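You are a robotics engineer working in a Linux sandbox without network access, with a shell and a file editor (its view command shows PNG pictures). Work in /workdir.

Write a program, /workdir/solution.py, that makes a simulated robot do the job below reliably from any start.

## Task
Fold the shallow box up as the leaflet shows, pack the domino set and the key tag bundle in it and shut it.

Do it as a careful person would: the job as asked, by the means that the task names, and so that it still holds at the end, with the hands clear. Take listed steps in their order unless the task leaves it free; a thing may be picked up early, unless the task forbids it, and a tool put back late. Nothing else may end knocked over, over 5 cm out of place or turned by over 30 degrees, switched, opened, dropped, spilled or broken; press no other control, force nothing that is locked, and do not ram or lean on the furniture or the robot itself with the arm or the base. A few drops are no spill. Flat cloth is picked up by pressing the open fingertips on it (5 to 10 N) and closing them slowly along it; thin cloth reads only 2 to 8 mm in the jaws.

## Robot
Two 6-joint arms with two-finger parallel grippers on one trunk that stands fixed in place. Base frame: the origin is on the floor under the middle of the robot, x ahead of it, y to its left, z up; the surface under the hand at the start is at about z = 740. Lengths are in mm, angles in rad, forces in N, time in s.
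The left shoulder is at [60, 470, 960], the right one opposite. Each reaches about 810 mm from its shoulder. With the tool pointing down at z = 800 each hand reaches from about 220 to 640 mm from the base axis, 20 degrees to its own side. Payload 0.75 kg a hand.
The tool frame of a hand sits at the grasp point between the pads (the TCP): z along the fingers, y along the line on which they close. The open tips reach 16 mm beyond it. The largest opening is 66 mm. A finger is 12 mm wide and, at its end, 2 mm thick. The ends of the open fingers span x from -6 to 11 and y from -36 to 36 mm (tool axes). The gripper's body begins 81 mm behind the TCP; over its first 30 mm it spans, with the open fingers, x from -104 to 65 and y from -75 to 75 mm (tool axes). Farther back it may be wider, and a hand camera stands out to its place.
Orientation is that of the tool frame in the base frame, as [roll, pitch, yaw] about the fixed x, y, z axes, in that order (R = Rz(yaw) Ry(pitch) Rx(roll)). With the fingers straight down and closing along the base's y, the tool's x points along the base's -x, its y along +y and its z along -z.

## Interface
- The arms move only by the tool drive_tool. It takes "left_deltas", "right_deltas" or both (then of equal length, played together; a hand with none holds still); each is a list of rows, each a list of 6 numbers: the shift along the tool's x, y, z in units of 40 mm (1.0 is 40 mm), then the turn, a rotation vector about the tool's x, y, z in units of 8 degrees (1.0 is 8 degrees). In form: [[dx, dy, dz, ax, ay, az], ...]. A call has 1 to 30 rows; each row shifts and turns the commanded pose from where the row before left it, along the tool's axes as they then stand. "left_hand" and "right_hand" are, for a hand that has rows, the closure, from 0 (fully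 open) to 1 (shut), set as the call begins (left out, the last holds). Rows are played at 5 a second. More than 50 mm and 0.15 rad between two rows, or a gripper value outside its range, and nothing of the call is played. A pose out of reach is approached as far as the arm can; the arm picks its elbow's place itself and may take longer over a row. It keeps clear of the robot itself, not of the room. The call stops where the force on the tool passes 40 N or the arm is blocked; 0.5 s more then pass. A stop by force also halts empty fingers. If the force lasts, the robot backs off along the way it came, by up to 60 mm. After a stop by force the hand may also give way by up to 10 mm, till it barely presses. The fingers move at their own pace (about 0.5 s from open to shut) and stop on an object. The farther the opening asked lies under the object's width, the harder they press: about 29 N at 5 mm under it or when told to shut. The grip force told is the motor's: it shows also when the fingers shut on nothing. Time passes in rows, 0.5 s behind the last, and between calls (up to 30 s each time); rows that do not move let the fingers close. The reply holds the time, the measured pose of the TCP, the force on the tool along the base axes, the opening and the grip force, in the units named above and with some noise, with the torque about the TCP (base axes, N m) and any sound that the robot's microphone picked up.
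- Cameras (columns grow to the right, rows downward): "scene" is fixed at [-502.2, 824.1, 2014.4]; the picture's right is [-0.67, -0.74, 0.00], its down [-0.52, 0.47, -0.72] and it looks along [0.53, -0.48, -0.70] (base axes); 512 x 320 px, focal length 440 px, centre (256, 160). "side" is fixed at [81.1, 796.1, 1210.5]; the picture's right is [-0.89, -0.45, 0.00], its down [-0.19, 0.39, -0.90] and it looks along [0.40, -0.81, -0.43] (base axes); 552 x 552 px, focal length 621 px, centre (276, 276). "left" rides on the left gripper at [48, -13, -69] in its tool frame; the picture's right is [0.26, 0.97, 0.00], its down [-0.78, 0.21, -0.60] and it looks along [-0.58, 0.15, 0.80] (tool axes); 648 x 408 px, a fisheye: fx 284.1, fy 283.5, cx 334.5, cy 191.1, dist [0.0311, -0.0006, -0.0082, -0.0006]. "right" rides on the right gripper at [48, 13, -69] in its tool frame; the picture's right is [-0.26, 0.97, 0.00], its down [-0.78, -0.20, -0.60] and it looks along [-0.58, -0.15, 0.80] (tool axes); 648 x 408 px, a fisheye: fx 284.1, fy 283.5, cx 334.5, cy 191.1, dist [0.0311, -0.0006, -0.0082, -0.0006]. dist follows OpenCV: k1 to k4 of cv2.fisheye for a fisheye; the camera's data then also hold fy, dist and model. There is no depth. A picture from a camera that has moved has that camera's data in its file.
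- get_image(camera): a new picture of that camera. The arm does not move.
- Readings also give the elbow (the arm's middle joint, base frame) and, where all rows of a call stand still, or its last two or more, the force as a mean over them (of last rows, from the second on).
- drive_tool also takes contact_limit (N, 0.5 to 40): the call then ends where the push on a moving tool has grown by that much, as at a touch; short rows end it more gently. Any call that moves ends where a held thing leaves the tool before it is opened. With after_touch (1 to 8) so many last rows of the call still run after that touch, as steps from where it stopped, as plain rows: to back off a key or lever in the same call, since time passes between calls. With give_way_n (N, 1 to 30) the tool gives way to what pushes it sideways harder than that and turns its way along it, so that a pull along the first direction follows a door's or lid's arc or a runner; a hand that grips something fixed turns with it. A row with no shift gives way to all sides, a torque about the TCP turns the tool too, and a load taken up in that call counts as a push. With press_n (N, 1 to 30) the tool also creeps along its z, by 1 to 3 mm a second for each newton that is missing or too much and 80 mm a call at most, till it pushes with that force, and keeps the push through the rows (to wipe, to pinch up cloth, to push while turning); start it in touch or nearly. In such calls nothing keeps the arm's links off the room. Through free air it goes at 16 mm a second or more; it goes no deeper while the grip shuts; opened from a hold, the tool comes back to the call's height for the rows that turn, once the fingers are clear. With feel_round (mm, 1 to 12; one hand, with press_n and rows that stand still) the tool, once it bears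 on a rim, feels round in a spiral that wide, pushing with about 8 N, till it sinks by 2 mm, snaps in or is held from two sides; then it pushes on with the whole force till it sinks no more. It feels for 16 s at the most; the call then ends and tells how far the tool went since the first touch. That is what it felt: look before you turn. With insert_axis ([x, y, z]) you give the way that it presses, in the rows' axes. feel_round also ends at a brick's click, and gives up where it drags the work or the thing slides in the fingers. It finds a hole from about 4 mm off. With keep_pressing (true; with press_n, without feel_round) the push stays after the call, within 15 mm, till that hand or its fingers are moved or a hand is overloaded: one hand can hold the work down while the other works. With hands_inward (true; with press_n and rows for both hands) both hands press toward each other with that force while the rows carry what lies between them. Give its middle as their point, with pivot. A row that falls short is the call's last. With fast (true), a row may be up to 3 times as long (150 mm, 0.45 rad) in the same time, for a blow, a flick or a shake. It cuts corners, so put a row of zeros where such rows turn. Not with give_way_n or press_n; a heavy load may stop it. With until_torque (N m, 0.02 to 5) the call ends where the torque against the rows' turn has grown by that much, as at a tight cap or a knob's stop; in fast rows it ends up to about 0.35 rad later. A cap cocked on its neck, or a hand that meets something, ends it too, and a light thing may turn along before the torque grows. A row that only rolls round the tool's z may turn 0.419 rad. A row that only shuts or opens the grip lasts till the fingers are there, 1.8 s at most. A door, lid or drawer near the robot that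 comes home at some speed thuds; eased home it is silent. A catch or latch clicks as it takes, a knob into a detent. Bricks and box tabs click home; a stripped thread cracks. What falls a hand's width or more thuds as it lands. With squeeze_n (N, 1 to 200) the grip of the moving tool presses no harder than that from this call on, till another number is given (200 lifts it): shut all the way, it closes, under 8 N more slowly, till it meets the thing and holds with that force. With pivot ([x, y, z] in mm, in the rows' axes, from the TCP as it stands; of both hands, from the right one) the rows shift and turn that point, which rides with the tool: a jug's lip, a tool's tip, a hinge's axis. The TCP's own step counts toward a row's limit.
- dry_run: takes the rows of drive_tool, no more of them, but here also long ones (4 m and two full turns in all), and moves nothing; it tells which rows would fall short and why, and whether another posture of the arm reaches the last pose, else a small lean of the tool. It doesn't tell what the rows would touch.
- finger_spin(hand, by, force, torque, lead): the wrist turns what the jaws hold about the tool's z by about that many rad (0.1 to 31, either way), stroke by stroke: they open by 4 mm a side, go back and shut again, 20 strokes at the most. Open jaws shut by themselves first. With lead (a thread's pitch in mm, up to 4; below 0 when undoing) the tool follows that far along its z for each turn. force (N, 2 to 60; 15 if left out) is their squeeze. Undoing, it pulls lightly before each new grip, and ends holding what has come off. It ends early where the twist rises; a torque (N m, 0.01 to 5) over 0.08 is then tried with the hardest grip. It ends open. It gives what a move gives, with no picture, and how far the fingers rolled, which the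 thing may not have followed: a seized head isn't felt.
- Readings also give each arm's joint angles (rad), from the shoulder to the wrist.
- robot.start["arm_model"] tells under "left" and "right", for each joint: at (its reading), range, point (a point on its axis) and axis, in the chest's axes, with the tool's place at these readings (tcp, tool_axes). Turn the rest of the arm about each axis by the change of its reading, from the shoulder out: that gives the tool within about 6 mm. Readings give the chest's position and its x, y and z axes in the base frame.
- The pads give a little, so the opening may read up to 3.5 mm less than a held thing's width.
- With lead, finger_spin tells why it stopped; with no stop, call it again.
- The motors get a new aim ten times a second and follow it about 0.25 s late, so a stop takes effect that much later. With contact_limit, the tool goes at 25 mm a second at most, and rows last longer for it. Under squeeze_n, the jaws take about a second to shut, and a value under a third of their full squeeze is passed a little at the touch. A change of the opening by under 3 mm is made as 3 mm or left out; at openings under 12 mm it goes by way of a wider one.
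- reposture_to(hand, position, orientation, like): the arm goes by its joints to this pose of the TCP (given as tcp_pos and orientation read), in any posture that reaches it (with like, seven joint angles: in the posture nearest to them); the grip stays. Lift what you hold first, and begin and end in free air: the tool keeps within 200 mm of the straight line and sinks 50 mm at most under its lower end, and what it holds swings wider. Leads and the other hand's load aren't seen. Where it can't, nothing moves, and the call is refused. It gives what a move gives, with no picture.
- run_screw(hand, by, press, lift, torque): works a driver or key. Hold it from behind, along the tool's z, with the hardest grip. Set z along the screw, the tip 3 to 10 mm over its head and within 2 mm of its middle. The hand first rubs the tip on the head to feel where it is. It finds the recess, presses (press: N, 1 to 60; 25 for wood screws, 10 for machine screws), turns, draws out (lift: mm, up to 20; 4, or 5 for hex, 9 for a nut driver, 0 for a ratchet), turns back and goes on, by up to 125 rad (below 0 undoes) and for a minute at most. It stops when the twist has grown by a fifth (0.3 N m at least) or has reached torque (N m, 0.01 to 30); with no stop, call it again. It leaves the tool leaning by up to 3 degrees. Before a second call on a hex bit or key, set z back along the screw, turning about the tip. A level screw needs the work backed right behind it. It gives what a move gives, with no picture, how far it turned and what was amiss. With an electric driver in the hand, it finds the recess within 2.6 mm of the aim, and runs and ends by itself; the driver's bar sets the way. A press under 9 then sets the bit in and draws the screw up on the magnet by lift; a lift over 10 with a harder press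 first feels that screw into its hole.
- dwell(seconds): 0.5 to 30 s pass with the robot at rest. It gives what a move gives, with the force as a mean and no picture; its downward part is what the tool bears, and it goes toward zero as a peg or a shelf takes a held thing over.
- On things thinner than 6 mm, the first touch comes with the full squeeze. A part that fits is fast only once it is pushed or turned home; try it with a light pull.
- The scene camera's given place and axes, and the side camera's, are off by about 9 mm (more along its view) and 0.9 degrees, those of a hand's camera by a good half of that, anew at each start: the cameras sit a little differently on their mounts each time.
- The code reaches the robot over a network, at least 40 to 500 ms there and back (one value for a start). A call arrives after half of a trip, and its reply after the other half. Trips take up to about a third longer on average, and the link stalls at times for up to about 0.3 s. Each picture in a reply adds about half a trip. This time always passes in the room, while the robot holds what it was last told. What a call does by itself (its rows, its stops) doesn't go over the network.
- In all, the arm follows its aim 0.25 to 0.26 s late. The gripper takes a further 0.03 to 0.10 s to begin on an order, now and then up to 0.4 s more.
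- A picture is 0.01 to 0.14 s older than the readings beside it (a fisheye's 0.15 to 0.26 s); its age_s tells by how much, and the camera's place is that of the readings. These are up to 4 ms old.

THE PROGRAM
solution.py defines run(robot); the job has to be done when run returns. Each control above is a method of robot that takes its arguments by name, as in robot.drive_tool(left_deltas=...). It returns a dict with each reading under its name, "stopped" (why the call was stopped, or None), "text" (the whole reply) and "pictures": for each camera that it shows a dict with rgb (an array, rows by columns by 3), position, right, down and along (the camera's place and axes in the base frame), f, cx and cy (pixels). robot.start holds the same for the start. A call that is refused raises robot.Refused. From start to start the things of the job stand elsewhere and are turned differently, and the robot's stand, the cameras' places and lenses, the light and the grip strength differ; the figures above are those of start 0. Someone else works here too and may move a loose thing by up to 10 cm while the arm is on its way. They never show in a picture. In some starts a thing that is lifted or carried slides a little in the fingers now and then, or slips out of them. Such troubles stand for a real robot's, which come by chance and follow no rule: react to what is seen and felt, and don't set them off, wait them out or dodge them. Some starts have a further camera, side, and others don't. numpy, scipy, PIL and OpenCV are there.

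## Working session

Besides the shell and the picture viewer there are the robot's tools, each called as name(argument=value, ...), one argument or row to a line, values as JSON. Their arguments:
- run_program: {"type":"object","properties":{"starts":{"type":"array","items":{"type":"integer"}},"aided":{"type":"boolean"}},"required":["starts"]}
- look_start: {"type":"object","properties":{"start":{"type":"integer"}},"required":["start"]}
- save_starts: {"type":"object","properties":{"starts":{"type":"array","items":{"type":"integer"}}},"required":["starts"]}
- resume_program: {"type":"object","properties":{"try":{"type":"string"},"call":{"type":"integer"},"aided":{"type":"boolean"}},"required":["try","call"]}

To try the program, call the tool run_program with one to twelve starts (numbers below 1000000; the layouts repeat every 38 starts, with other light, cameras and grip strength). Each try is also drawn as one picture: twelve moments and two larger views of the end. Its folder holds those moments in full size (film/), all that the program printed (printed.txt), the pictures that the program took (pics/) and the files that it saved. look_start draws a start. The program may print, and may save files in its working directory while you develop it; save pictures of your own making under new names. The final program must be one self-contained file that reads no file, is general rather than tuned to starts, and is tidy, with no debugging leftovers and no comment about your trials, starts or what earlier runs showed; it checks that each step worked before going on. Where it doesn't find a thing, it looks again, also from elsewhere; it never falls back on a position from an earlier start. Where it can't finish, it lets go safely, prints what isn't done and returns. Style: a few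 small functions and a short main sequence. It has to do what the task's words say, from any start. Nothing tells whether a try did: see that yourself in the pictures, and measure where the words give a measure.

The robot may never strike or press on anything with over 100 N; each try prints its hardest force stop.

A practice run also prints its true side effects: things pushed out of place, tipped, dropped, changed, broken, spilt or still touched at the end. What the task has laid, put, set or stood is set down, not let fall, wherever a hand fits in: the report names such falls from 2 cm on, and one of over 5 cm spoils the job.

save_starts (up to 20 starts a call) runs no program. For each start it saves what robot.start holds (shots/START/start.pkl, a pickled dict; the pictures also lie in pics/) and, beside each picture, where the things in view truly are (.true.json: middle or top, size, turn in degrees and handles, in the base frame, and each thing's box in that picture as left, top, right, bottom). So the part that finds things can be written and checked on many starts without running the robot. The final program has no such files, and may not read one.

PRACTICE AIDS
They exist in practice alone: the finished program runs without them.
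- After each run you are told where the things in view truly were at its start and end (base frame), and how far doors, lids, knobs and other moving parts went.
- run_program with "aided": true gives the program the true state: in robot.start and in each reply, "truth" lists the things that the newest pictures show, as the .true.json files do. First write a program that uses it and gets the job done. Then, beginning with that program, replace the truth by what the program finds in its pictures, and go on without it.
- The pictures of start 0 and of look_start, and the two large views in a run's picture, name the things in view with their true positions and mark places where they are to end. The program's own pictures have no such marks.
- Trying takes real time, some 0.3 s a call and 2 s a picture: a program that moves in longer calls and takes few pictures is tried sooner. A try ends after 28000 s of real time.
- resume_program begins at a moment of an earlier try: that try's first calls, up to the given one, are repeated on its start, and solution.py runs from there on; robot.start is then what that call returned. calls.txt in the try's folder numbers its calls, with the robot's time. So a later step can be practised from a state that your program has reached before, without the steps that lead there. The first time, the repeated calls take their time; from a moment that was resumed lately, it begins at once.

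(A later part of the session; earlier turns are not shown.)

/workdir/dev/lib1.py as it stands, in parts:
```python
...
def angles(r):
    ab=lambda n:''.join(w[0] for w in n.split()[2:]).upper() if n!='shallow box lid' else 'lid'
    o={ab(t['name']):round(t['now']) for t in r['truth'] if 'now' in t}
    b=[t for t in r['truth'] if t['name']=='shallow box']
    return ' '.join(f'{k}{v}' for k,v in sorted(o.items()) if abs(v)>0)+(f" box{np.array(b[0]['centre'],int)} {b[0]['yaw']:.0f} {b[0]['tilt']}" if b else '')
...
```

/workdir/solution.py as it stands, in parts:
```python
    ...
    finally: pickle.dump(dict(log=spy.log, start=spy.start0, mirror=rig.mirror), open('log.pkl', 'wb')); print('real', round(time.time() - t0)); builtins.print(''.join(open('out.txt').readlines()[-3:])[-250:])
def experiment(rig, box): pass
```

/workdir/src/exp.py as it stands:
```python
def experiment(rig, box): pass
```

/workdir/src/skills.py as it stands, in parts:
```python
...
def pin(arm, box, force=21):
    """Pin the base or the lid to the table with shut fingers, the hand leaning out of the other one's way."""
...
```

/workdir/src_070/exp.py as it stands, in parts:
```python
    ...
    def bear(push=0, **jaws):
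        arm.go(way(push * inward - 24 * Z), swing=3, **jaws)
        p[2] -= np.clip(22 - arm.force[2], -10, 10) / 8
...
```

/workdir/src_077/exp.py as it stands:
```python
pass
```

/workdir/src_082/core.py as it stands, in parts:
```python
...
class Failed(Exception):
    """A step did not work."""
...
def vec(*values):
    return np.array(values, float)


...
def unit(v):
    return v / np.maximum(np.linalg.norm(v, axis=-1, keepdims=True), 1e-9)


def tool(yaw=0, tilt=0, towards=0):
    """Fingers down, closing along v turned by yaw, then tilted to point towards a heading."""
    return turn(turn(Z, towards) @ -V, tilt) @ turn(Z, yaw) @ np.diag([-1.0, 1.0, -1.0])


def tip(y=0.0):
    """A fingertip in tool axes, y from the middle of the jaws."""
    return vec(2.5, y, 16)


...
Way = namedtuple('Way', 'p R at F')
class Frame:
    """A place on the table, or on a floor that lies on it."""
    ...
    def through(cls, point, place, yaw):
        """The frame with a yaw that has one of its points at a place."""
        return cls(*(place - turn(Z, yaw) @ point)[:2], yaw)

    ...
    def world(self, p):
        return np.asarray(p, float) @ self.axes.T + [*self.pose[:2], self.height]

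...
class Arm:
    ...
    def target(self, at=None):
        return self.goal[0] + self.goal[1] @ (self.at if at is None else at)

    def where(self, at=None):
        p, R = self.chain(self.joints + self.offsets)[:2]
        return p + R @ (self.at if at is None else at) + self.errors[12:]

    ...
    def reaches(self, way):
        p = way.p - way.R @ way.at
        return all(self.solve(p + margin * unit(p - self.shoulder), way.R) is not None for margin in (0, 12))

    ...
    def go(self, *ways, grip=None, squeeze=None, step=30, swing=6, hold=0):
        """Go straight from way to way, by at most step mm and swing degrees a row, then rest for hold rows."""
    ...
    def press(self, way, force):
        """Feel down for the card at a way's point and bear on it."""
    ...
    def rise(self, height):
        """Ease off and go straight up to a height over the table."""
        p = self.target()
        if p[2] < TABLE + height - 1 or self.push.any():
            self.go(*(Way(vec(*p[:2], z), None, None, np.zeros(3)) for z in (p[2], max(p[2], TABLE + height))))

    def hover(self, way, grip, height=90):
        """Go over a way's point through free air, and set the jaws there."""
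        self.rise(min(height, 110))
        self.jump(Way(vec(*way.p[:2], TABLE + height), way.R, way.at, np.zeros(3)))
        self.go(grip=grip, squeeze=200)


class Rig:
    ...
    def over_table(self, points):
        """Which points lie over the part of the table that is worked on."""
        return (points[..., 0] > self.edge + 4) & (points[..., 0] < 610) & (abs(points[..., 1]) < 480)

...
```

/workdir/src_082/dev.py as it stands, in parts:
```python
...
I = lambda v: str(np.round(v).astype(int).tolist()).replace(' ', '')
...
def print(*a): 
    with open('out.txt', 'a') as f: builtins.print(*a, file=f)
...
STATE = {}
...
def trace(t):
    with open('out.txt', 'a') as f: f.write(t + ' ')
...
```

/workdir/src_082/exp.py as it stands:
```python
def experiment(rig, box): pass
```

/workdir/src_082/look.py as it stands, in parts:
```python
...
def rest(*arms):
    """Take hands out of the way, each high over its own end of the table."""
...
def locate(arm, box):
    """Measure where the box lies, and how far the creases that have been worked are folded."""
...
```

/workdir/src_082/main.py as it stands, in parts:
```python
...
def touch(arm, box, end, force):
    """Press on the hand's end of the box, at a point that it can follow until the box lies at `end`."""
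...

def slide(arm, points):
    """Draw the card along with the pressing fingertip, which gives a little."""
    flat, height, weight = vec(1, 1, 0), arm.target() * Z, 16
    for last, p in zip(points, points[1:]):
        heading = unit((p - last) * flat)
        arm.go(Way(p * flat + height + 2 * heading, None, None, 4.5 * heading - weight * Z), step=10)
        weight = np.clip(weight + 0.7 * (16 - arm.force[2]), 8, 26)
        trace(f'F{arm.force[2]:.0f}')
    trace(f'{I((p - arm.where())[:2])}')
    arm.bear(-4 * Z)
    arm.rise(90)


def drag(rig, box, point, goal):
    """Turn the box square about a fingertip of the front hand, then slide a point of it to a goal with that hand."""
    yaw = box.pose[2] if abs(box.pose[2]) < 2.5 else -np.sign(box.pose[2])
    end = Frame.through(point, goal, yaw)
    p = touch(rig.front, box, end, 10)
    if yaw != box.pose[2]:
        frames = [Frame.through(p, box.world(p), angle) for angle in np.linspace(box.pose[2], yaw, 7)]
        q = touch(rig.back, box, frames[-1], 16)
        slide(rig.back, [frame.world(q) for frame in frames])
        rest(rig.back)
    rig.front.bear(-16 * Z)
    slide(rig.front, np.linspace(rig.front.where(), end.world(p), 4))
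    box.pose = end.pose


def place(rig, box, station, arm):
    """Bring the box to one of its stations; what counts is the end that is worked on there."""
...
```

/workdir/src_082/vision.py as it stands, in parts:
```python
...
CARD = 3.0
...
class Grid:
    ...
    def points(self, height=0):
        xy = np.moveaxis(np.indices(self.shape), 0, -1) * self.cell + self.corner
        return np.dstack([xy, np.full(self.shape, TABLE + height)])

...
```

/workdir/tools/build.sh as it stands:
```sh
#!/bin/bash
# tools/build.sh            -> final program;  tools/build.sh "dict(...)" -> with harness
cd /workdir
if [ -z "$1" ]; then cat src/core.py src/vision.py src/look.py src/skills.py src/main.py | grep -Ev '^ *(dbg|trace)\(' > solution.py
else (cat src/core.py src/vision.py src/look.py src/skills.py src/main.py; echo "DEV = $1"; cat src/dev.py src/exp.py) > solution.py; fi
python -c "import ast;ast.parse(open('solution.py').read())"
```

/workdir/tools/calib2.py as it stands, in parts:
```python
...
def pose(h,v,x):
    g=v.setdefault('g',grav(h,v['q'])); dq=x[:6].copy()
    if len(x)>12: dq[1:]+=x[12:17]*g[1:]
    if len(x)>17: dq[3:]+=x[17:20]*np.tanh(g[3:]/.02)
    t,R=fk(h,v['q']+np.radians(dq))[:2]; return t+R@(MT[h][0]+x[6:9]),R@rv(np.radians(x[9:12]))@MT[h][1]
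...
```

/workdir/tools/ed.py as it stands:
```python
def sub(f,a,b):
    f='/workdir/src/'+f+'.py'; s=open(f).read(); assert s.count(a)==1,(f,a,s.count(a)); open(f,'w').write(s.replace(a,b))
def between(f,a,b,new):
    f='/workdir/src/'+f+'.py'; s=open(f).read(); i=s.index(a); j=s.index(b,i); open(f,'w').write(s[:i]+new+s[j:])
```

```bash
cd /workdir && python - <<'E'
exec(open('tools/ed.py').read())
between('main','def slide(arm, points):','def drag(','''def slide(arm, points, weight):
    """Draw the card along with the pressing fingertip, which gives a little and bears less as the arm draws in."""
    flat, height = vec(1, 1, 0), arm.target() * Z
    headings = unit(np.diff(points, axis=0) * flat)
    inward = headings[0] @ unit((arm.shoulder - points[0]) * flat)
    arm.go(*(Way(p * flat + height + 2 * heading, None, None, weight * (PULL * heading - (1 + IN * inward) * Z))
             for p, heading in zip([points[0], *points[1:]], [headings[0], *headings])), step=10)
    trace(f'in{inward:.1f} F{I(arm.force)} e{I((points[-1] - arm.where())[:2])}')
    arm.bear(-4 * Z)
    arm.rise(90)


PULL, IN = 0.36, 0.2


''')
sub('main','''        slide(rig.back, [frame.world(q) for frame in frames])''','''        slide(rig.back, [frame.world(q) for frame in frames], 23)''')
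sub('main','''    slide(rig.front, np.linspace(rig.front.where(), end.world(p), 4))''','''    slide(rig.front, [rig.front.where(), end.world(p)], 18)''')
open('src/exp.py','w').write('''
def experiment(rig, box):
    def spin_to(yaw):
        rest(*rig.arms)
        p = touch(rig.front, box, box, 10)
        frames = [Frame.through(p, box.world(p), angle) for angle in np.linspace(box.pose[2], yaw, 7)]
        q = touch(rig.back, box, frames[-1], 16)
        slide(rig.back, [frame.world(q) for frame in frames], 23)
        rig.front.rise(90); rest(rig.back)
        print('want', frames[-1].pose, 'from', box.pose); box.pose = frames[-1].pose
        locate(rig.front, box)
    def shift(d):
        rest(*rig.arms)
        end = Frame(*box.pose + d)
        p = touch(rig.front, box, end, 10)
        rig.front.bear(-16 * Z)
        slide(rig.front, [rig.front.where(), end.world(p)], 18)
        print('want', end.pose, 'from', box.pose); box.pose = end.pose
        locate(rig.front, box)
    locate(rig.front, box)
    spin_to(0); spin_to(-5); spin_to(0); spin_to(15); spin_to(0)
    for d in ((0, -50, 0), (10, 0, 0), (-10, 0, 0), (0, 12, 0), (0, -12, 0), (40, 0, 0), (-40, 0, 0), (0, 70, 0)): shift(d)
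''')
E
sed -n '/^def slide/,/^def place/p' src/main.py; tools/build.sh "dict(resume='082', exp=1)"
```

```text
def slide(arm, points, weight):
    """Draw the card along with the pressing fingertip, which gives a little and bears less as the arm draws in."""
    flat, height = vec(1, 1, 0), arm.target() * Z
    headings = unit(np.diff(points, axis=0) * flat)
    inward = headings[0] @ unit((arm.shoulder - points[0]) * flat)
    arm.go(*(Way(p * flat + height + 2 * heading, None, None, weight * (PULL * heading - (1 + IN * inward) * Z))
             for p, heading in zip([points[0], *points[1:]], [headings[0], *headings])), step=10)
    trace(f'in{inward:.1f} F{I(arm.force)} e{I((points[-1] - arm.where())[:2])}')
    arm.bear(-4 * Z)
    arm.rise(90)


PULL, IN = 0.36, 0.2


def drag(rig, box, point, goal):
    """Turn the box square about a fingertip of the front hand, then slide a point of it to a goal with that hand."""
    yaw = box.pose[2] if abs(box.pose[2]) < 2.5 else -np.sign(box.pose[2])
    end = Frame.through(point, goal, yaw)
    p = touch(rig.front, box, end, 10)
    if yaw != box.pose[2]:
        frames = [Frame.through(p, box.world(p), angle) for angle in np.linspace(box.pose[2], yaw, 7)]
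        q = touch(rig.back, box, frames[-1], 16)
        slide(rig.back, [frame.world(q) for frame in frames], 23)
        rest(rig.back)
    rig.front.bear(-16 * Z)
    slide(rig.front, [rig.front.where(), end.world(p)], 18)
    box.pose = end.pose


def place(rig, box, station, arm):
```

resume_program(
  try="082_start33",
  call=123,
  aided=true,
)

```text
start 33: the program ran to its end; ended at 521 s after 314 calls; force stops 0; side effects: none; picture: runs/083_start33/film.png
truly, at the start (base frame, mm): shallow box middle [420.0, -45.0, 741.0], turned -20.0 degrees; domino set middle [469.0, -489.0, 753.0], turned 66.0 degrees; shallow box inside top [421.0, -43.0, 743.0], turned -20.0 degrees; key tag bundle middle [629.0, 256.0, 752.0], turned -87.0 degrees; shallow box right front ear middle [479.0, -181.0, 741.0], turned to -0.0 degrees (shut 90.0, open 0.0); shallow box inner wall middle [365.0, -198.0, 741.0], turned to 0.0 degrees (shut 90.0, open 0.0); shallow box wall top middle [374.0, -172.0, 741.0], turned to -0.0 degrees (shut 90.0, open 0.0); shallow box front wall middle [384.0, -145.0, 741.0], turned to -0.0 degrees (shut 90.0, open 0.0); shallow box left back ear middle [361.0, 90.0, 741.0], turned to 0.0 degrees (shut 90.0, open 0.0); shallow box left side middle [325.0, -10.0, 741.0], turned to -0.0 degrees (shut 90.0, open 0.0); shallow box back wall middle [457.0, 55.0, 741.0], turned to -0.0 degrees (shut 90.0, open 0.0); shallow box left lid wing middle [407.0, 185.0, 741.0], turned to 0.0 degrees (shut 90.0, open 0.0); shallow box right side middle [516.0, -80.0, 741.0], turned to -0.0 degrees (shut 90.0, open 0.0); shallow box lid middle [491.0, 151.0, 741.0], turned to 0.0 degrees (shut 90.0, open 0.0); shallow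 box left front ear middle [288.0, -111.0, 741.0], turned to -0.0 degrees (shut 90.0, open 0.0); shallow box right back ear middle [552.0, 20.0, 741.0], turned to 0.0 degrees (shut 90.0, open 0.0)
truly, at the end (base frame, mm): shallow box middle [436.0, 17.0, 742.0], turned -1.0 degrees; domino set middle [469.0, -489.0, 753.0], turned 66.0 degrees; shallow box inside top [436.0, 19.0, 743.0], turned -1.0 degrees; key tag bundle middle [443.0, 429.0, 752.0], turned 0.0 degrees; shallow box left front ear middle [333.0, -89.0, 742.0], turned to 0.0 degrees (shut 90.0, open 0.0); shallow box front wall middle [435.0, -90.0, 742.0], turned to 0.0 degrees (shut 90.0, open 0.0); shallow box left side middle [334.0, 18.0, 742.0], turned to 0.1 degrees (shut 90.0, open 0.0); shallow box wall top middle [434.0, -118.0, 742.0], turned to -0.0 degrees (shut 90.0, open 0.0); shallow box inner wall middle [434.0, -146.0, 742.0], turned to -0.0 degrees (shut 90.0, open 0.0); shallow box right front ear middle [536.0, -92.0, 742.0], turned to 0.0 degrees (shut 90.0, open 0.0); shallow box right side middle [537.0, 16.0, 742.0], turned to 0.1 degrees (shut 90.0, open 0.0); shallow box left back ear middle [336.0, 125.0, 742.0], turned to 0.1 degrees (shut 90.0, open 0.0); shallow box back wall middle [437.0, 124.0, 741.0], turned to -0.0 degrees (shut 90.0, open 0.0); shallow box right back ear middle [538.0, 122.0, 742.0], turned to 0.0 degrees (shut 90.0, open 0.0); shallow box lid flap middle [439.0, 322.0, 742.0], turned to 0.1 degrees (shut 90.0, open 0.0); shallow box lid middle [438.0, 225.0, 741.0], turned to -0.0 degrees (shut 90.0, open 0.0)
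truly, parts that move: shallow box right front ear turns from 90 (shut) to 0 (open) degrees: -0 at the start, -0 to -0 on the way, 0 at the end; shallow box inner wall turns from 90 (shut) to 0 (open) degrees: 0 at the start, 0 to 0 on the way, -0 at the end; shallow box wall top turns from 90 (shut) to 0 (open) degrees: -0 at the start, -0 to -0 on the way, -0 at the end; shallow box front wall turns from 90 (shut) to 0 (open) degrees: -0 at the start, -0 to -0 on the way, 0 at the end; shallow box left back ear turns from 90 (shut) to 0 (open) degrees: 0 at the start, 0 to 0.1 on the way, 0.1 at the end; shallow box left side turns from 90 (shut) to 0 (open) degrees: -0 at the start, -0 to 0.1 on the way, 0.1 at the end; shallow box back wall turns from 90 (shut) to 0 (open) degrees: -0 at the start, -0 to -0 on the way, -0 at the end; shallow box left lid wing turns from 90 (shut) to 0 (open) degrees: 0 at the start, 0 to 0.1 on the way, 0.1 at the end
in-0.7 F[-1,-7,16] e[9,-9] want [439.3 9.4 0.8] from [439.3 -60.6 0.8]
437 at [432.6 17.3 -0.2] | d[-2.9 0.4 0.6] 
real 276
```

```bash
cd /workdir && cat runs/083_start33/out.txt | cut -c1-200
```

```text
resume (np.float64(0.0), '082_start33', 123)
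127 at [419.2 -44.4 -19.7] | d[-0.3 0.7 0.1] 
in0.9 F[12,0,18] e[2,-3] want [413.4 -43.7 0] from [419.2 -44.4 -19.7]
158 at [413.4 -33.9 -11.2] | d[-1 0.2 -0.4] 
in0.9 F[12,-1,18] e[2,-3] want [411.7 -33.8 -5] from [413.4 -33.9 -11.2]
189 at [413.7 -27 -7.8] | d[-0.7 0.1 -0] 
in0.9 F[12,2,18] e[2,-2] want [411.6 -27.2 0] from [413.7 -27 -7.8]
220 at [412.3 -20.2 -4.1] | d[-2.1 -0.2 -0.3] 
in0.8 F[11,3,17] e[3,0] want [407 -21.3 15] from [412.3 -20.2 -4.1]
251 at [410.4 -12.9 1.8] | d[0 -0.8 -0.4] 
in-0.8 F[-12,-1,21] e[0,0] want [411 -12.8 0] from [410.4 -12.9 1.8]
in0.8 F[1,7,15] e[-6,11] want [412.2 -61.8 0.6] from [412.2 -11.8 0.6]
302 at [418.8 -66.3 0.7] | d[-0.6 -0.2 0.4] 
in-0.7 F[-9,-2,17] e[-9,7] want [428.8 -66.3 0.7] from [418.8 -66.3 0.7]
321 at [438.8 -71 1.4] | d[-0.6 0.1 0.2] 
in0.7 F[7,0,15] e[7,-3] want [428.8 -71 1.4] from [438.8 -71 1.4]
341 at [427.6 -62.8 1] | d[-0.8 0.3 -0.2] 
in-0.7 F[0,-7,15] e[5,-8] want [427.6 -50.8 1] from [427.6 -62.8 1]
361 at [427.4 -40.7 1] | d[0 -0.6 -0.2] 
in0.7 F[0,7,15] e[-4,10] want [427.4 -52.7 1] from [427.4 -40.7 1]
380 at [434.3 -57.6 1.3] | d[-0.1 -0.5 0.1] 
in-0.7 F[-9,-1,17] e[-9,10] want [474.3 -57.6 1.3] from [434.3 -57.6 1.3]
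399 at [480.1 -65.5 3] | d[-0.3 0.6 -0.2] 
in0.7 F[8,0,14] e[8,-2] want [440.1 -65.5 3] from [480.1 -65.5 3]
418 at [439.3 -60.6 0.8] | d[-0.1 0.5 -0.4] 
in-0.7 F[-1,-7,16] e[9,-9] want [439.3 9.4 0.8] from [439.3 -60.6 0.8]
437 at [432.6 17.3 -0.2] | d[-2.9 0.4 0.6] 
real 276
```

```bash
cd /workdir && cat > src/exp.py <<'E'

def tp(tag, *arms):
    spy = STATE['spy']; spy.get_image(camera='scene'); spy.log[-1]['tag'] = tag
    b = [t for t in spy.truth if t['name'] == 'shallow box']
    print(spy.n, tag, (b[0]['centre'][:2], b[0]['yaw']) if b else None, *[f"{a.name[0]}{a.where()} e{I(a.where() - a.target())} F{I(a.force)}" for a in arms])
def experiment(rig, box):
    def spin_to(yaw, weight, pull, pivot):
        rest(*rig.arms); tp('start')
        p = touch(rig.front, box, box, pivot); tp('pivot', rig.front)
        frames = [Frame.through(p, box.world(p), angle) for angle in np.linspace(box.pose[2], yaw, 5)]
        q = touch(rig.back, box, frames[-1], 16); tp('driver', *rig.arms)
        points = [frame.world(q) for frame in frames]; arm = rig.back
        flat, height = vec(1, 1, 0), arm.target() * Z
        headings = unit(np.diff(points, axis=0) * flat)
        for p, heading in zip(points, [headings[0], *headings]):
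            arm.go(Way(p * flat + height, None, None, pull * heading - weight * Z), step=10); tp('mv', *rig.arms)
        arm.bear(-4 * Z); tp('eased', *rig.arms); arm.rise(90); tp('up', *rig.arms)
        rig.front.rise(90); rest(rig.back); tp('off')
        print('want', frames[-1].pose, 'from', box.pose); box.pose = frames[-1].pose
        locate(rig.front, box)
    locate(rig.front, box)
    spin_to(0, 26, 8, 10); spin_to(8, 26, 8, 6)
E
tools/build.sh "dict(resume='082', exp=1)"
```

```text
(no output)
```

resume_program(
  try="082_start33",
  call=123,
  aided=true,
)

```text
start 33: the program ran to its end; ended at 238 s after 96 calls; force stops 0; side effects: none; picture: runs/084_start33/film.png
truly, at the start (base frame, mm): shallow box middle [420.0, -45.0, 741.0], turned -20.0 degrees; domino set middle [469.0, -489.0, 753.0], turned 66.0 degrees; shallow box inside top [421.0, -43.0, 743.0], turned -20.0 degrees; key tag bundle middle [629.0, 256.0, 752.0], turned -87.0 degrees; shallow box right front ear middle [479.0, -181.0, 741.0], turned to -0.0 degrees (shut 90.0, open 0.0); shallow box inner wall middle [365.0, -198.0, 741.0], turned to 0.0 degrees (shut 90.0, open 0.0); shallow box wall top middle [374.0, -172.0, 741.0], turned to -0.0 degrees (shut 90.0, open 0.0); shallow box front wall middle [384.0, -145.0, 741.0], turned to -0.0 degrees (shut 90.0, open 0.0); shallow box left back ear middle [361.0, 90.0, 741.0], turned to 0.0 degrees (shut 90.0, open 0.0); shallow box left side middle [325.0, -10.0, 741.0], turned to -0.0 degrees (shut 90.0, open 0.0); shallow box back wall middle [457.0, 55.0, 741.0], turned to -0.0 degrees (shut 90.0, open 0.0); shallow box left lid wing middle [407.0, 185.0, 741.0], turned to 0.0 degrees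 (shut 90.0, open 0.0); shallow box right side middle [516.0, -80.0, 741.0], turned to -0.0 degrees (shut 90.0, open 0.0); shallow box lid middle [491.0, 151.0, 741.0], turned to 0.0 degrees (shut 90.0, open 0.0); shallow box left front ear middle [288.0, -111.0, 741.0], turned to -0.0 degrees (shut 90.0, open 0.0); shallow box right back ear middle [552.0, 20.0, 741.0], turned to 0.0 degrees (shut 90.0, open 0.0)
truly, at the end (base frame, mm): shallow box middle [411.0, -27.0, 742.0], turned -3.0 degrees; domino set middle [469.0, -489.0, 753.0], turned 66.0 degrees; shallow box inside top [411.0, -25.0, 743.0], turned -3.0 degrees; key tag bundle middle [443.0, 429.0, 752.0], turned 0.0 degrees; shallow box front wall middle [406.0, -134.0, 742.0], turned to 0.0 degrees (shut 90.0, open 0.0); shallow box left front ear middle [305.0, -129.0, 742.0], turned to 0.0 degrees (shut 90.0, open 0.0); shallow box wall top middle [405.0, -162.0, 742.0], turned to -0.0 degrees (shut 90.0, open 0.0); shallow box left side middle [310.0, -22.0, 742.0], turned to 0.0 degrees (shut 90.0, open 0.0); shallow box inner wall middle [403.0, -190.0, 742.0], turned to -0.0 degrees (shut 90.0, open 0.0); shallow box right front ear middle [507.0, -139.0, 742.0], turned to 0.0 degrees (shut 90.0, open 0.0); shallow box right side middle [513.0, -32.0, 742.0], turned to 0.1 degrees (shut 90.0, open 0.0); shallow box back wall middle [416.0, 80.0, 741.0], turned to -0.0 degrees (shut 90.0, open 0.0); shallow box left back ear middle [315.0, 84.0, 742.0], turned to 0.1 degrees (shut 90.0, open 0.0); shallow box right back ear middle [518.0, 74.0, 742.0], turned to 0.1 degrees (shut 90.0, open 0.0); shallow box lid flap middle [426.0, 278.0, 742.0], turned to 0.0 degrees (shut 90.0, open 0.0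); shallow box lid middle [421.0, 181.0, 741.0], turned to 0.0 degrees (shut 90.0, open 0.0)
truly, parts that move: shallow box right front ear turns from 90 (shut) to 0 (open) degrees: -0 at the start, -0 to -0 on the way, 0 at the end; shallow box inner wall turns from 90 (shut) to 0 (open) degrees: 0 at the start, 0 to 0 on the way, -0 at the end; shallow box wall top turns from 90 (shut) to 0 (open) degrees: -0 at the start, -0 to -0 on the way, -0 at the end; shallow box front wall turns from 90 (shut) to 0 (open) degrees: -0 at the start, -0 to -0 on the way, 0 at the end; shallow box left back ear turns from 90 (shut) to 0 (open) degrees: 0 at the start, 0 to 0.1 on the way, 0.1 at the end; shallow box left side turns from 90 (shut) to 0 (open) degrees: -0 at the start, -0 to -0 on the way, 0 at the end; shallow box back wall turns from 90 (shut) to 0 (open) degrees: -0 at the start, -0 to -0 on the way, -0 at the end; shallow box left lid wing turns from 90 (shut) to 0 (open) degrees: 0 at the start, 0 to 0.1 on the way, 0.1 at the end
want [410.5 -37.7 8] from [416.6 -37.3 -13.6]
219 at [410.2 -27.5 -2.6] | d[-0.2 -0.4 0.2] 
real 73
```

```bash
cd /workdir && cat runs/084_start33/out.txt | cut -c1-200
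```

```text
resume (np.float64(0.0), '082_start33', 123)
127 at [419.2 -44.4 -19.7] | d[-0.3 0.6 0.1] 
129 start ([420.0, -45.0], -20.0)
140 pivot ([423.0, -42.0], -20.0) r[414.8 -61.6 743.3] e[0,0,0] F[0,1,8]
150 driver ([423.0, -42.0], -20.0) r[415 -61.2 743.1] e[0,0,-1] F[-1,1,9] l[490.1 147.1 745] e[1,-1,0] F[5,-4,17]
152 mv ([423.0, -42.0], -20.0) r[415 -61.2 743.1] e[0,0,-1] F[0,2,8] l[489.8 147.6 744.4] e[0,1,0] F[11,-4,32]
154 mv ([421.0, -40.0], -18.0) r[414.2 -60.5 743.1] e[-1,1,-1] F[-2,-2,12] l[470.3 154.4 744.4] e[-2,2,0] F[11,-3,17]
156 mv ([419.0, -39.0], -16.0) r[412.1 -59.2 743] e[-3,2,-1] F[-2,1,12] l[453.6 159.8 744.3] e[0,3,0] F[12,-1,18]
158 mv ([418.0, -38.0], -15.0) r[412.4 -58.9 743.3] e[-3,3,0] F[-2,0,12] l[434.2 162.2 744.3] e[0,3,0] F[12,-2,18]
160 mv ([417.0, -38.0], -14.0) r[411.8 -58.7 743.2] e[-3,3,-1] F[-4,0,13] l[416.1 162.2 745.4] e[1,2,1] F[11,1,17]
162 eased ([417.0, -38.0], -14.0) r[411.8 -58.7 743.2] e[-3,3,-1] F[-3,-1,13] l[415.4 163.3 745.8] e[-1,1,0] F[0,1,-1]
164 up ([417.0, -38.0], -14.0) r[411.8 -58.7 743.2] e[-3,3,-1] F[-2,0,12] l[416 163 830.1] e[0,1,0] F[0,1,-2]
168 off ([418.0, -37.0], -14.0)
want [413.1 -44 0] from [419.2 -44.4 -19.7]
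173 at [416.6 -37.3 -13.6] | d[-0.8 -0.2 0.2] 
175 start ([418.0, -37.0], -14.0)
186 pivot ([421.0, -33.0], -14.0) r[414.6 -53.6 743.9] e[1,0,0] F[-2,-2,6]
196 driver ([421.0, -33.0], -14.0) r[414.8 -53.3 743.7] e[1,0,0] F[-1,-3,9] l[466.7 161 745.3] e[0,0,0] F[3,-4,17]
198 mv ([421.0, -33.0], -14.0) r[414.8 -53.3 743.7] e[1,0,0] F[-2,-3,7] l[465.8 161 744.1] e[-1,0,-1] F[11,-4,29]
200 mv ([418.0, -30.0], -10.0) r[412.7 -50.8 743.7] e[-1,3,0] F[-2,0,9] l[445.5 167.6 745] e[-1,3,0] F[10,-3,18]
202 mv ([415.0, -28.0], -8.0) r[411 -49.8 743.6] e[-3,3,0] F[-3,-2,9] l[424.9 170.6 744.7] e[-1,4,0] F[11,0,18]
204 mv ([413.0, -27.0], -5.0) r[411 -49.8 743.6] e[-3,3,0] F[-3,-2,9] l[403.5 170.9 744.3] e[-1,4,-1] F[10,1,17]
206 mv ([411.0, -27.0], -3.0) r[410.2 -49.1 743.6] e[-4,4,0] F[-3,-2,9] l[383.1 168 744.8] e[-1,3,0] F[10,2,18]
208 eased ([411.0, -27.0], -3.0) r[410.2 -49.1 743.6] e[-4,4,0] F[-2,-2,8] l[383.9 168.4 745.8] e[1,0,1] F[1,0,0]
210 up ([411.0, -27.0], -3.0) r[410.2 -49.1 743.6] e[-4,4,0] F[-2,-2,9] l[382.8 168.3 831.3] e[0,0,1] F[0,0,-2]
214 off ([411.0, -27.0], -3.0)
want [410.5 -37.7 8] from [416.6 -37.3 -13.6]
219 at [410.2 -27.5 -2.6] | d[-0.2 -0.4 0.2] 
real 73
```

```bash
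cd /workdir && python - <<'E'
exec(open('tools/ed.py').read())
between('main','def touch(arm, box, end, force):','def place(','''def touch(arm, box, end, force):
    """Press on the hand's end of the box, at a point that it can follow until the box lies at `end`."""
    leans = ((0, 25, 70), (0, 40, 55), (-40, 40, 55), (45, 25, 90))
    spots = (205, 245, 270) if arm.side > 0 else (-20, -50, -105)
    for v, (u, tilt, towards) in product(spots if box.angles['front'] else spots[::-1], leans):
        p, R = vec(u, v, CARD), tool(0, tilt, -arm.side * towards)
        points = [frame.world(p) for frame in (box, end)]
        if all(arm.rig.over_table(q - 12 * U) and arm.reaches(Way(q + z * Z, R, tip(), None)) for q in points for z in (0, 90)):
            way = Way(points[0], R, tip(), 0 * Z)
            arm.hover(way, grip=0)
            arm.press(way, force)
            return p
    raise Failed('the box is out of reach')


def slide(arm, points, weight, pull):
    """Draw the card along with the pressing fingertip, which gives a little and bears less as the arm draws in."""
    flat, height = vec(1, 1, 0), arm.target() * Z
    headings = unit(np.diff([arm.target(), *points], axis=0) * flat)
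    weight *= 1 + 0.2 * headings[0] @ unit((arm.shoulder - points[0]) * flat)
    arm.go(Way(arm.target(), None, None, pull * headings[0] - weight * Z),
           *(Way(p * flat + height + 2 * heading, None, None, pull * heading - weight * Z) for p, heading in zip(points, headings)),
           step=10)
    trace(f'w{weight:.0f} F{I(arm.force)} e{I((points[-1] - arm.where())[:2])}')
    arm.bear(-4 * Z)
    arm.rise(90)


def drag(rig, box, point, goal):
    """Turn the box square about a fingertip of the front hand, then slide a point of it to a goal with that hand."""
    yaw = box.pose[2] if abs(box.pose[2]) < 2.5 else -np.sign(box.pose[2])
    end = Frame.through(point, goal, yaw)
    p = touch(rig.front, box, end, 8)
    if yaw != box.pose[2]:
        frames = [Frame.through(p, rig.front.where(), angle) for angle in np.linspace(box.pose[2], yaw, 7)]
        box.pose = frames[0].pose
        q = touch(rig.back, box, frames[-1], 16)
        slide(rig.back, [frame.world(q) for frame in frames[1:]], 23, 8)
        rest(rig.back)
    rig.front.bear(-16 * Z)
    slide(rig.front, [end.world(p)], 18, 4)
    box.pose = end.pose


''')
open('src/exp.py','w').write('''
def experiment(rig, box):
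    def to(x, y, yaw):
        rest(*rig.arms)
        end = Frame(x, y, yaw)
        p = touch(rig.front, box, end, 8)
        if abs(yaw - box.pose[2]) > 2.5:
            frames = [Frame.through(p, rig.front.where(), angle) for angle in np.linspace(box.pose[2], yaw, 7)]
            box.pose = frames[0].pose
            q = touch(rig.back, box, frames[-1], 16)
            slide(rig.back, [frame.world(q) for frame in frames[1:]], 23, 8)
            rest(rig.back)
        rig.front.bear(-16 * Z)
        slide(rig.front, [end.world(p)], 18, 4)
        print('want', end.pose); box.pose = end.pose
        locate(rig.front, box)
    locate(rig.front, box)
    to(410, -100, 0); to(410, -100, 20); to(410, -100, 0); to(410, -100, 5); to(410, -100, 0)
    for d in ((10, 0, 0), (-10, 0, 0), (0, 12, 0), (0, -12, 0), (0, 70, 0)): to(*box.pose + d)
''')
E
tools/build.sh "dict(resume='082', exp=1)"
```

```text
(no output)
```

resume_program(
  try="082_start33",
  call=123,
  aided=true,
)

```text
start 33: the program ran to its end; ended at 471 s after 268 calls; force stops 0; side effects: none; picture: runs/085_start33/film.png
truly, at the start (base frame, mm): shallow box middle [420.0, -45.0, 741.0], turned -20.0 degrees; domino set middle [469.0, -489.0, 753.0], turned 66.0 degrees; shallow box inside top [421.0, -43.0, 743.0], turned -20.0 degrees; key tag bundle middle [629.0, 256.0, 752.0], turned -87.0 degrees; shallow box right front ear middle [479.0, -181.0, 741.0], turned to -0.0 degrees (shut 90.0, open 0.0); shallow box inner wall middle [365.0, -198.0, 741.0], turned to 0.0 degrees (shut 90.0, open 0.0); shallow box wall top middle [374.0, -172.0, 741.0], turned to -0.0 degrees (shut 90.0, open 0.0); shallow box front wall middle [384.0, -145.0, 741.0], turned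 to -0.0 degrees (shut 90.0, open 0.0); shallow box left back ear middle [361.0, 90.0, 741.0], turned to 0.0 degrees (shut 90.0, open 0.0); shallow box left side middle [325.0, -10.0, 741.0], turned to -0.0 degrees (shut 90.0, open 0.0); shallow box back wall middle [457.0, 55.0, 741.0], turned to -0.0 degrees (shut 90.0, open 0.0); shallow box left lid wing middle [407.0, 185.0, 741.0], turned to 0.0 degrees (shut 90.0, open 0.0); shallow box right side middle [516.0, -80.0, 741.0], turned to -0.0 degrees (shut 90.0, open 0.0); shallow box lid middle [491.0, 151.0, 741.0], turned to 0.0 degrees (shut 90.0, open 0.0); shallow box left front ear middle [288.0, -111.0, 741.0], turned to -0.0 degrees (shut 90.0, open 0.0); shallow box right back ear middle [552.0, 20.0, 741.0], turned to 0.0 degrees (shut 90.0, open 0.0)
truly, at the end (base frame, mm): shallow box middle [423.0, -34.0, 742.0], turned -2.0 degrees; domino set middle [469.0, -489.0, 753.0], turned 66.0 degrees; shallow box inside top [423.0, -32.0, 743.0], turned -2.0 degrees; key tag bundle middle [443.0, 429.0, 752.0], turned 0.0 degrees; shallow box left side middle [321.0, -31.0, 742.0], turned to 0.0 degrees (shut 90.0, open 0.0); shallow box left front ear middle [318.0, -138.0, 742.0], turned to 0.0 degrees (shut 90.0, open 0.0); shallow box front wall middle [420.0, -140.0, 741.0], turned to -0.0 degrees (shut 90.0, open 0.0); shallow box wall top middle [419.0, -169.0, 742.0], turned to 0.2 degrees (shut 90.0, open 0.0); shallow box inner wall middle [418.0, -197.0, 742.0], turned to -0.0 degrees (shut 90.0, open 0.0); shallow box left back ear middle [324.0, 75.0, 742.0], turned to -0.0 degrees (shut 90.0, open 0.0); shallow box back wall middle [426.0, 73.0, 741.0], turned to -0.0 degrees (shut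 90.0, open 0.0); shallow box right side middle [525.0, -36.0, 742.0], turned to 0.0 degrees (shut 90.0, open 0.0); shallow box right front ear middle [521.0, -144.0, 742.0], turned to 0.0 degrees (shut 90.0, open 0.0); shallow box right back ear middle [527.0, 70.0, 742.0], turned to -0.0 degrees (shut 90.0, open 0.0); shallow box left lid wing middle [338.0, 180.0, 742.0], turned to 0.1 degrees (shut 90.0, open 0.0); shallow box lid middle [429.0, 175.0, 741.0], turned to 0.0 degrees (shut 90.0, open 0.0)
truly, parts that move: shallow box right front ear turns from 90 (shut) to 0 (open) degrees: -0 at the start, -0 to -0 on the way, 0 at the end; shallow box inner wall turns from 90 (shut) to 0 (open) degrees: 0 at the start, 0 to 0 on the way, -0 at the end; shallow box wall top turns from 90 (shut) to 0 (open) degrees: -0 at the start, -0 to 0.2 on the way, 0.2 at the end; shallow box front wall turns from 90 (shut) to 0 (open) degrees: -0 at the start, -0 to -0 on the way, -0 at the end; shallow box left back ear turns from 90 (shut) to 0 (open) degrees: 0 at the start, 0 to 0 on the way, -0 at the end; shallow box left side turns from 90 (shut) to 0 (open) degrees: -0 at the start, -0 to -0 on the way, 0 at the end; shallow box back wall turns from 90 (shut) to 0 (open) degrees: -0 at the start, -0 to -0 on the way, -0 at the end; shallow box left lid wing turns from 90 (shut) to 0 (open) degrees: 0 at the start, 0 to 0.1 on the way, 0.1 at the end
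w16 F[-1,-8,17] e[-1,1] want [417.8 -30.7 -0.8]
391 at [421.8 -34.3 -1.4] | d[-0.6 -0.2 0.4] 
real 273
```

```bash
cd /workdir && cat runs/085_start33/out.txt | cut -c1-200
```

```text
resume (np.float64(0.0), '082_start33', 123)
127 at [419.2 -44.4 -19.7] | d[-0.3 0.6 0.1] 
w28 F[10,2,20] e[1,-6] w19 F[-2,6,12] e[1,6] want [410 -100 0]
161 at [405.5 -93.2 1.8] | d[-0.9 -0.2 -0.4] 
w26 F[9,7,19] e[1,-2] w15 F[-9,-1,19] e[1,0] want [410 -100 20]
193 at [408.4 -93.8 19] | d[-1.1 0.3 -0.2] 
w21 F[-12,0,23] e[-2,-6] w21 F[7,1,12] e[2,3] want [410 -100 0]
226 at [413.7 -102.6 0.2] | d[-0.7 -0.5 0] 
w27 F[10,2,18] e[3,-1] w15 F[-8,-4,20] e[1,0] want [410 -100 5]
259 at [409 -98.9 5.4] | d[-1.4 -0.8 0.2] 
w20 F[-10,0,20] e[-2,-4] w21 F[6,1,13] e[3,3] want [410 -100 0]
292 at [410.5 -101.4 -0.4] | d[-0.9 -0.3 0.4] 
w15 F[-9,-2,21] e[0,0] want [420.5 -101.4 -0.4]
311 at [420.2 -99.9 0.2] | d[-1.3 0.2 -0] 
w21 F[6,1,13] e[3,2] want [410.2 -99.9 0.2]
331 at [412.7 -99 -0.6] | d[-0.8 1.1 0.2] 
w17 F[0,-8,19] e[-2,1] want [412.7 -87 -0.6]
351 at [416.2 -86.8 -0.4] | d[-1.2 0.2 0.4] 
w21 F[2,5,15] e[2,4] want [416.2 -98.8 -0.4]
371 at [417.8 -100.7 -0.8] | d[0.4 0.4 0] 
w16 F[-1,-8,17] e[-1,1] want [417.8 -30.7 -0.8]
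391 at [421.8 -34.3 -1.4] | d[-0.6 -0.2 0.4] 
real 273
```

```bash
cd /workdir && python - <<'E'
exec(open('tools/ed.py').read())
sub('main','frames[1:]], 23, 8)','frames[1:]], 20, 7)')
open('src/exp.py','w').write('def experiment(rig, box): pass\n')
E
tools/build.sh "dict(tries=5)"
```

```text
(no output)
```

run_program(
  starts=[33,17],
  aided=true,
)

```text
start 33: the program ran to its end; ended at 1627 s after 1205 calls; force stops 0; side effects: none; picture: runs/086_start33/film.png
truly, at the start (base frame, mm): shallow box middle [420.0, -45.0, 741.0], turned -20.0 degrees; domino set middle [469.0, -489.0, 753.0], turned 66.0 degrees; shallow box inside top [421.0, -43.0, 743.0], turned -20.0 degrees; key tag bundle middle [629.0, 256.0, 752.0], turned -87.0 degrees; shallow box right front ear middle [479.0, -181.0, 741.0], turned to -0.0 degrees (shut 90.0, open 0.0); shallow box inner wall middle [365.0, -198.0, 741.0], turned to 0.0 degrees (shut 90.0, open 0.0); shallow box wall top middle [374.0, -172.0, 741.0], turned to -0.0 degrees (shut 90.0, open 0.0); shallow box front wall middle [384.0, -145.0, 741.0], turned to -0.0 degrees (shut 90.0, open 0.0); shallow box left back ear middle [361.0, 90.0, 741.0], turned to 0.0 degrees (shut 90.0, open 0.0); shallow box left side middle [325.0, -10.0, 741.0], turned to -0.0 degrees (shut 90.0, open 0.0); shallow box back wall middle [457.0, 55.0, 741.0], turned to -0.0 degrees (shut 90.0, open 0.0); shallow box left lid wing middle [407.0, 185.0, 741.0], turned to 0.0 degrees (shut 90.0, open 0.0); shallow box right side middle [516.0, -80.0, 741.0], turned to -0.0 degrees (shut 90.0, open 0.0); shallow box lid middle [491.0, 151.0, 741.0], turned to 0.0 degrees (shut 90.0, open 0.0);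 shallow box left front ear middle [288.0, -111.0, 741.0], turned to -0.0 degrees (shut 90.0, open 0.0); shallow box right back ear middle [552.0, 20.0, 741.0], turned to 0.0 degrees (shut 90.0, open 0.0)
truly, at the end (base frame, mm): shallow box middle [415.0, -18.0, 741.0], turned 1.0 degrees; domino set middle [415.0, -43.0, 756.0], turned 1.0 degrees; shallow box inside top [415.0, -16.0, 743.0], turned 1.0 degrees; key tag bundle middle [415.0, 16.0, 755.0], turned -178.0 degrees; shallow box wall top middle [417.0, -96.0, 792.0], turned to 86.6 degrees (shut 90.0, open 0.0); shallow box front wall middle [417.0, -100.0, 767.0], turned to 89.4 degrees (shut 90.0, open 0.0); shallow box inner wall middle [416.0, -93.0, 767.0], turned to 92.6 degrees (shut 90.0, open 0.0); shallow box lid flap middle [416.0, -89.0, 764.0], turned to 86.0 degrees (shut 90.0, open 0.0); shallow box left back ear middle [366.0, 58.0, 767.0], turned to 92.9 degrees (shut 90.0, open 0.0); shallow box back wall middle [414.0, 64.0, 767.0], turned to 88.6 degrees (shut 90.0, open 0.0); shallow box right back ear middle [463.0, 60.0, 767.0], turned to 92.1 degrees (shut 90.0, open 0.0); shallow box left side middle [339.0, -19.0, 767.0], turned to 89.7 degrees (shut 90.0, open 0.0)
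truly, parts that move: shallow box right front ear turns from 90 (shut) to 0 (open) degrees: -0 at the start, -78.5 to 147.8 on the way, 89.6 at the end; shallow box inner wall turns from 90 (shut) to 0 (open) degrees: 0 at the start, -0.2 to 110 on the way, 92.6 at the end; shallow box wall top turns from 90 (shut) to 0 (open) degrees: -0 at the start, -0 to 96.9 on the way, 86.6 at the end; shallow box front wall turns from 90 (shut) to 0 (open) degrees: -0 at the start, -0.1 to 90.5 on the way, 89.4 at the end; shallow box left back ear turns from 90 (shut) to 0 (open) degrees: 0 at the start, -77.5 to 172 on the way, 92.9 at the end; shallow box left side turns from 90 (shut) to 0 (open) degrees: -0 at the start, -0 to 160.6 on the way, 89.7 at the end; shallow box back wall turns from 90 (shut) to 0 (open) degrees: -0 at the start, -0.1 to 90.9 on the way, 88.6 at the end; shallow box left lid wing turns from 90 (shut) to 0 (open) degrees: 0 at the start, 0 to 165.3 on the way, 98.8 at the end
1204 at [413.5 -18.4 1] back=88 lid=89 | d[-0.8 -0.1 -0.3] LF86 lid94
ALL DONE
real 1519

start 17: the program ran to its end; ended at 1476 s after 1152 calls; force stops 0; side effects: none; picture: runs/086_start17/film.png
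truly, at the start (base frame, mm): shallow box middle [479.0, -3.0, 741.0], turned -8.0 degrees; domino set middle [410.0, -356.0, 753.0], turned 129.0 degrees; shallow box inside top [479.0, -1.0, 743.0], turned -8.0 degrees; key tag bundle middle [647.0, 209.0, 752.0], turned -100.0 degrees; shallow box left front ear middle [364.0, -96.0, 741.0], turned to -0.0 degrees (shut 90.0, open 0.0); shallow box inner wall middle [457.0, -164.0, 741.0], turned to 0.0 degrees (shut 90.0, open 0.0); shallow box wall top middle [461.0, -137.0, 741.0], turned to -0.0 degrees (shut 90.0, open 0.0); shallow box front wall middle [465.0, -108.0, 741.0], turned to -0.0 degrees (shut 90.0, open 0.0); shallow box left side middle [378.0, 11.0, 741.0], turned to -0.0 degrees (shut 90.0, open 0.0); shallow box right front ear middle [565.0, -122.0, 741.0], turned to -0.0 degrees (shut 90.0, open 0.0); shallow box left back ear middle [392.0, 116.0, 741.0], turned to 0.0 degrees (shut 90.0, open 0.0)
truly, at the end (base frame, mm): shallow box middle [414.0, -24.0, 741.0], turned 0.0 degrees; domino set middle [418.0, -50.0, 756.0], turned -180.0 degrees; shallow box inside top [414.0, -23.0, 743.0], turned 0.0 degrees; key tag bundle middle [414.0, 9.0, 755.0], turned -179.0 degrees; shallow box wall top middle [415.0, -103.0, 792.0], turned to 87.8 degrees (shut 90.0, open 0.0); shallow box front wall middle [415.0, -106.0, 767.0], turned to 89.4 degrees (shut 90.0, open 0.0); shallow box inner wall middle [415.0, -99.0, 767.0], turned to 91.4 degrees (shut 90.0, open 0.0); shallow box lid flap middle [415.0, -95.0, 768.0], turned to 86.5 degrees (shut 90.0, open 0.0); shallow box right front ear middle [462.0, -103.0, 767.0], turned to 89.6 degrees (shut 90.0, open 0.0); shallow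 box left back ear middle [366.0, 53.0, 767.0], turned to 92.1 degrees (shut 90.0, open 0.0); shallow box back wall middle [414.0, 58.0, 767.0], turned to 87.8 degrees (shut 90.0, open 0.0); shallow box left side middle [338.0, -24.0, 767.0], turned to 89.8 degrees (shut 90.0, open 0.0); shallow box left lid wing middle [346.0, -20.0, 771.0], turned to 99.4 degrees (shut 90.0, open 0.0); shallow box lid middle [414.0, -17.0, 790.0], turned to 93.3 degrees (shut 90.0, open 0.0); shallow box right back ear middle [463.0, 53.0, 766.0], turned to 92.0 degrees (shut 90.0, open 0.0)
truly, parts that move: shallow box left front ear turns from 90 (shut) to 0 (open) degrees: -0 at the start, -75.2 to 150 on the way, 89.6 at the end; shallow box inner wall turns from 90 (shut) to 0 (open) degrees: 0 at the start, 0 to 109.2 on the way, 91.4 at the end; shallow box wall top turns from 90 (shut) to 0 (open) degrees: -0 at the start, -0 to 97.6 on the way, 87.8 at the end; shallow box front wall turns from 90 (shut) to 0 (open) degrees: -0 at the start, -0.1 to 90.5 on the way, 89.4 at the end; shallow box left side turns from 90 (shut) to 0 (open) degrees: -0 at the start, -0 to 159.8 on the way, 89.8 at the end; shallow box right front ear turns from 90 (shut) to 0 (open) degrees: -0 at the start, -78.9 to 148.1 on the way, 89.6 at the end; shallow box left back ear turns from 90 (shut) to 0 (open) degrees: 0 at the start, -75.2 to 172 on the way, 92.1 at the end; shallow box left lid wing turns from 90 (shut) to 0 (open) degrees: 0 at the start, 0 to 166.5 on the way, 99.4 at the end
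1151 at [412.9 -28.2 -0.3] back=85 lid=93 | d[-0.9 -2.2 -0.5] LF86
ALL DONE
real 1373
```

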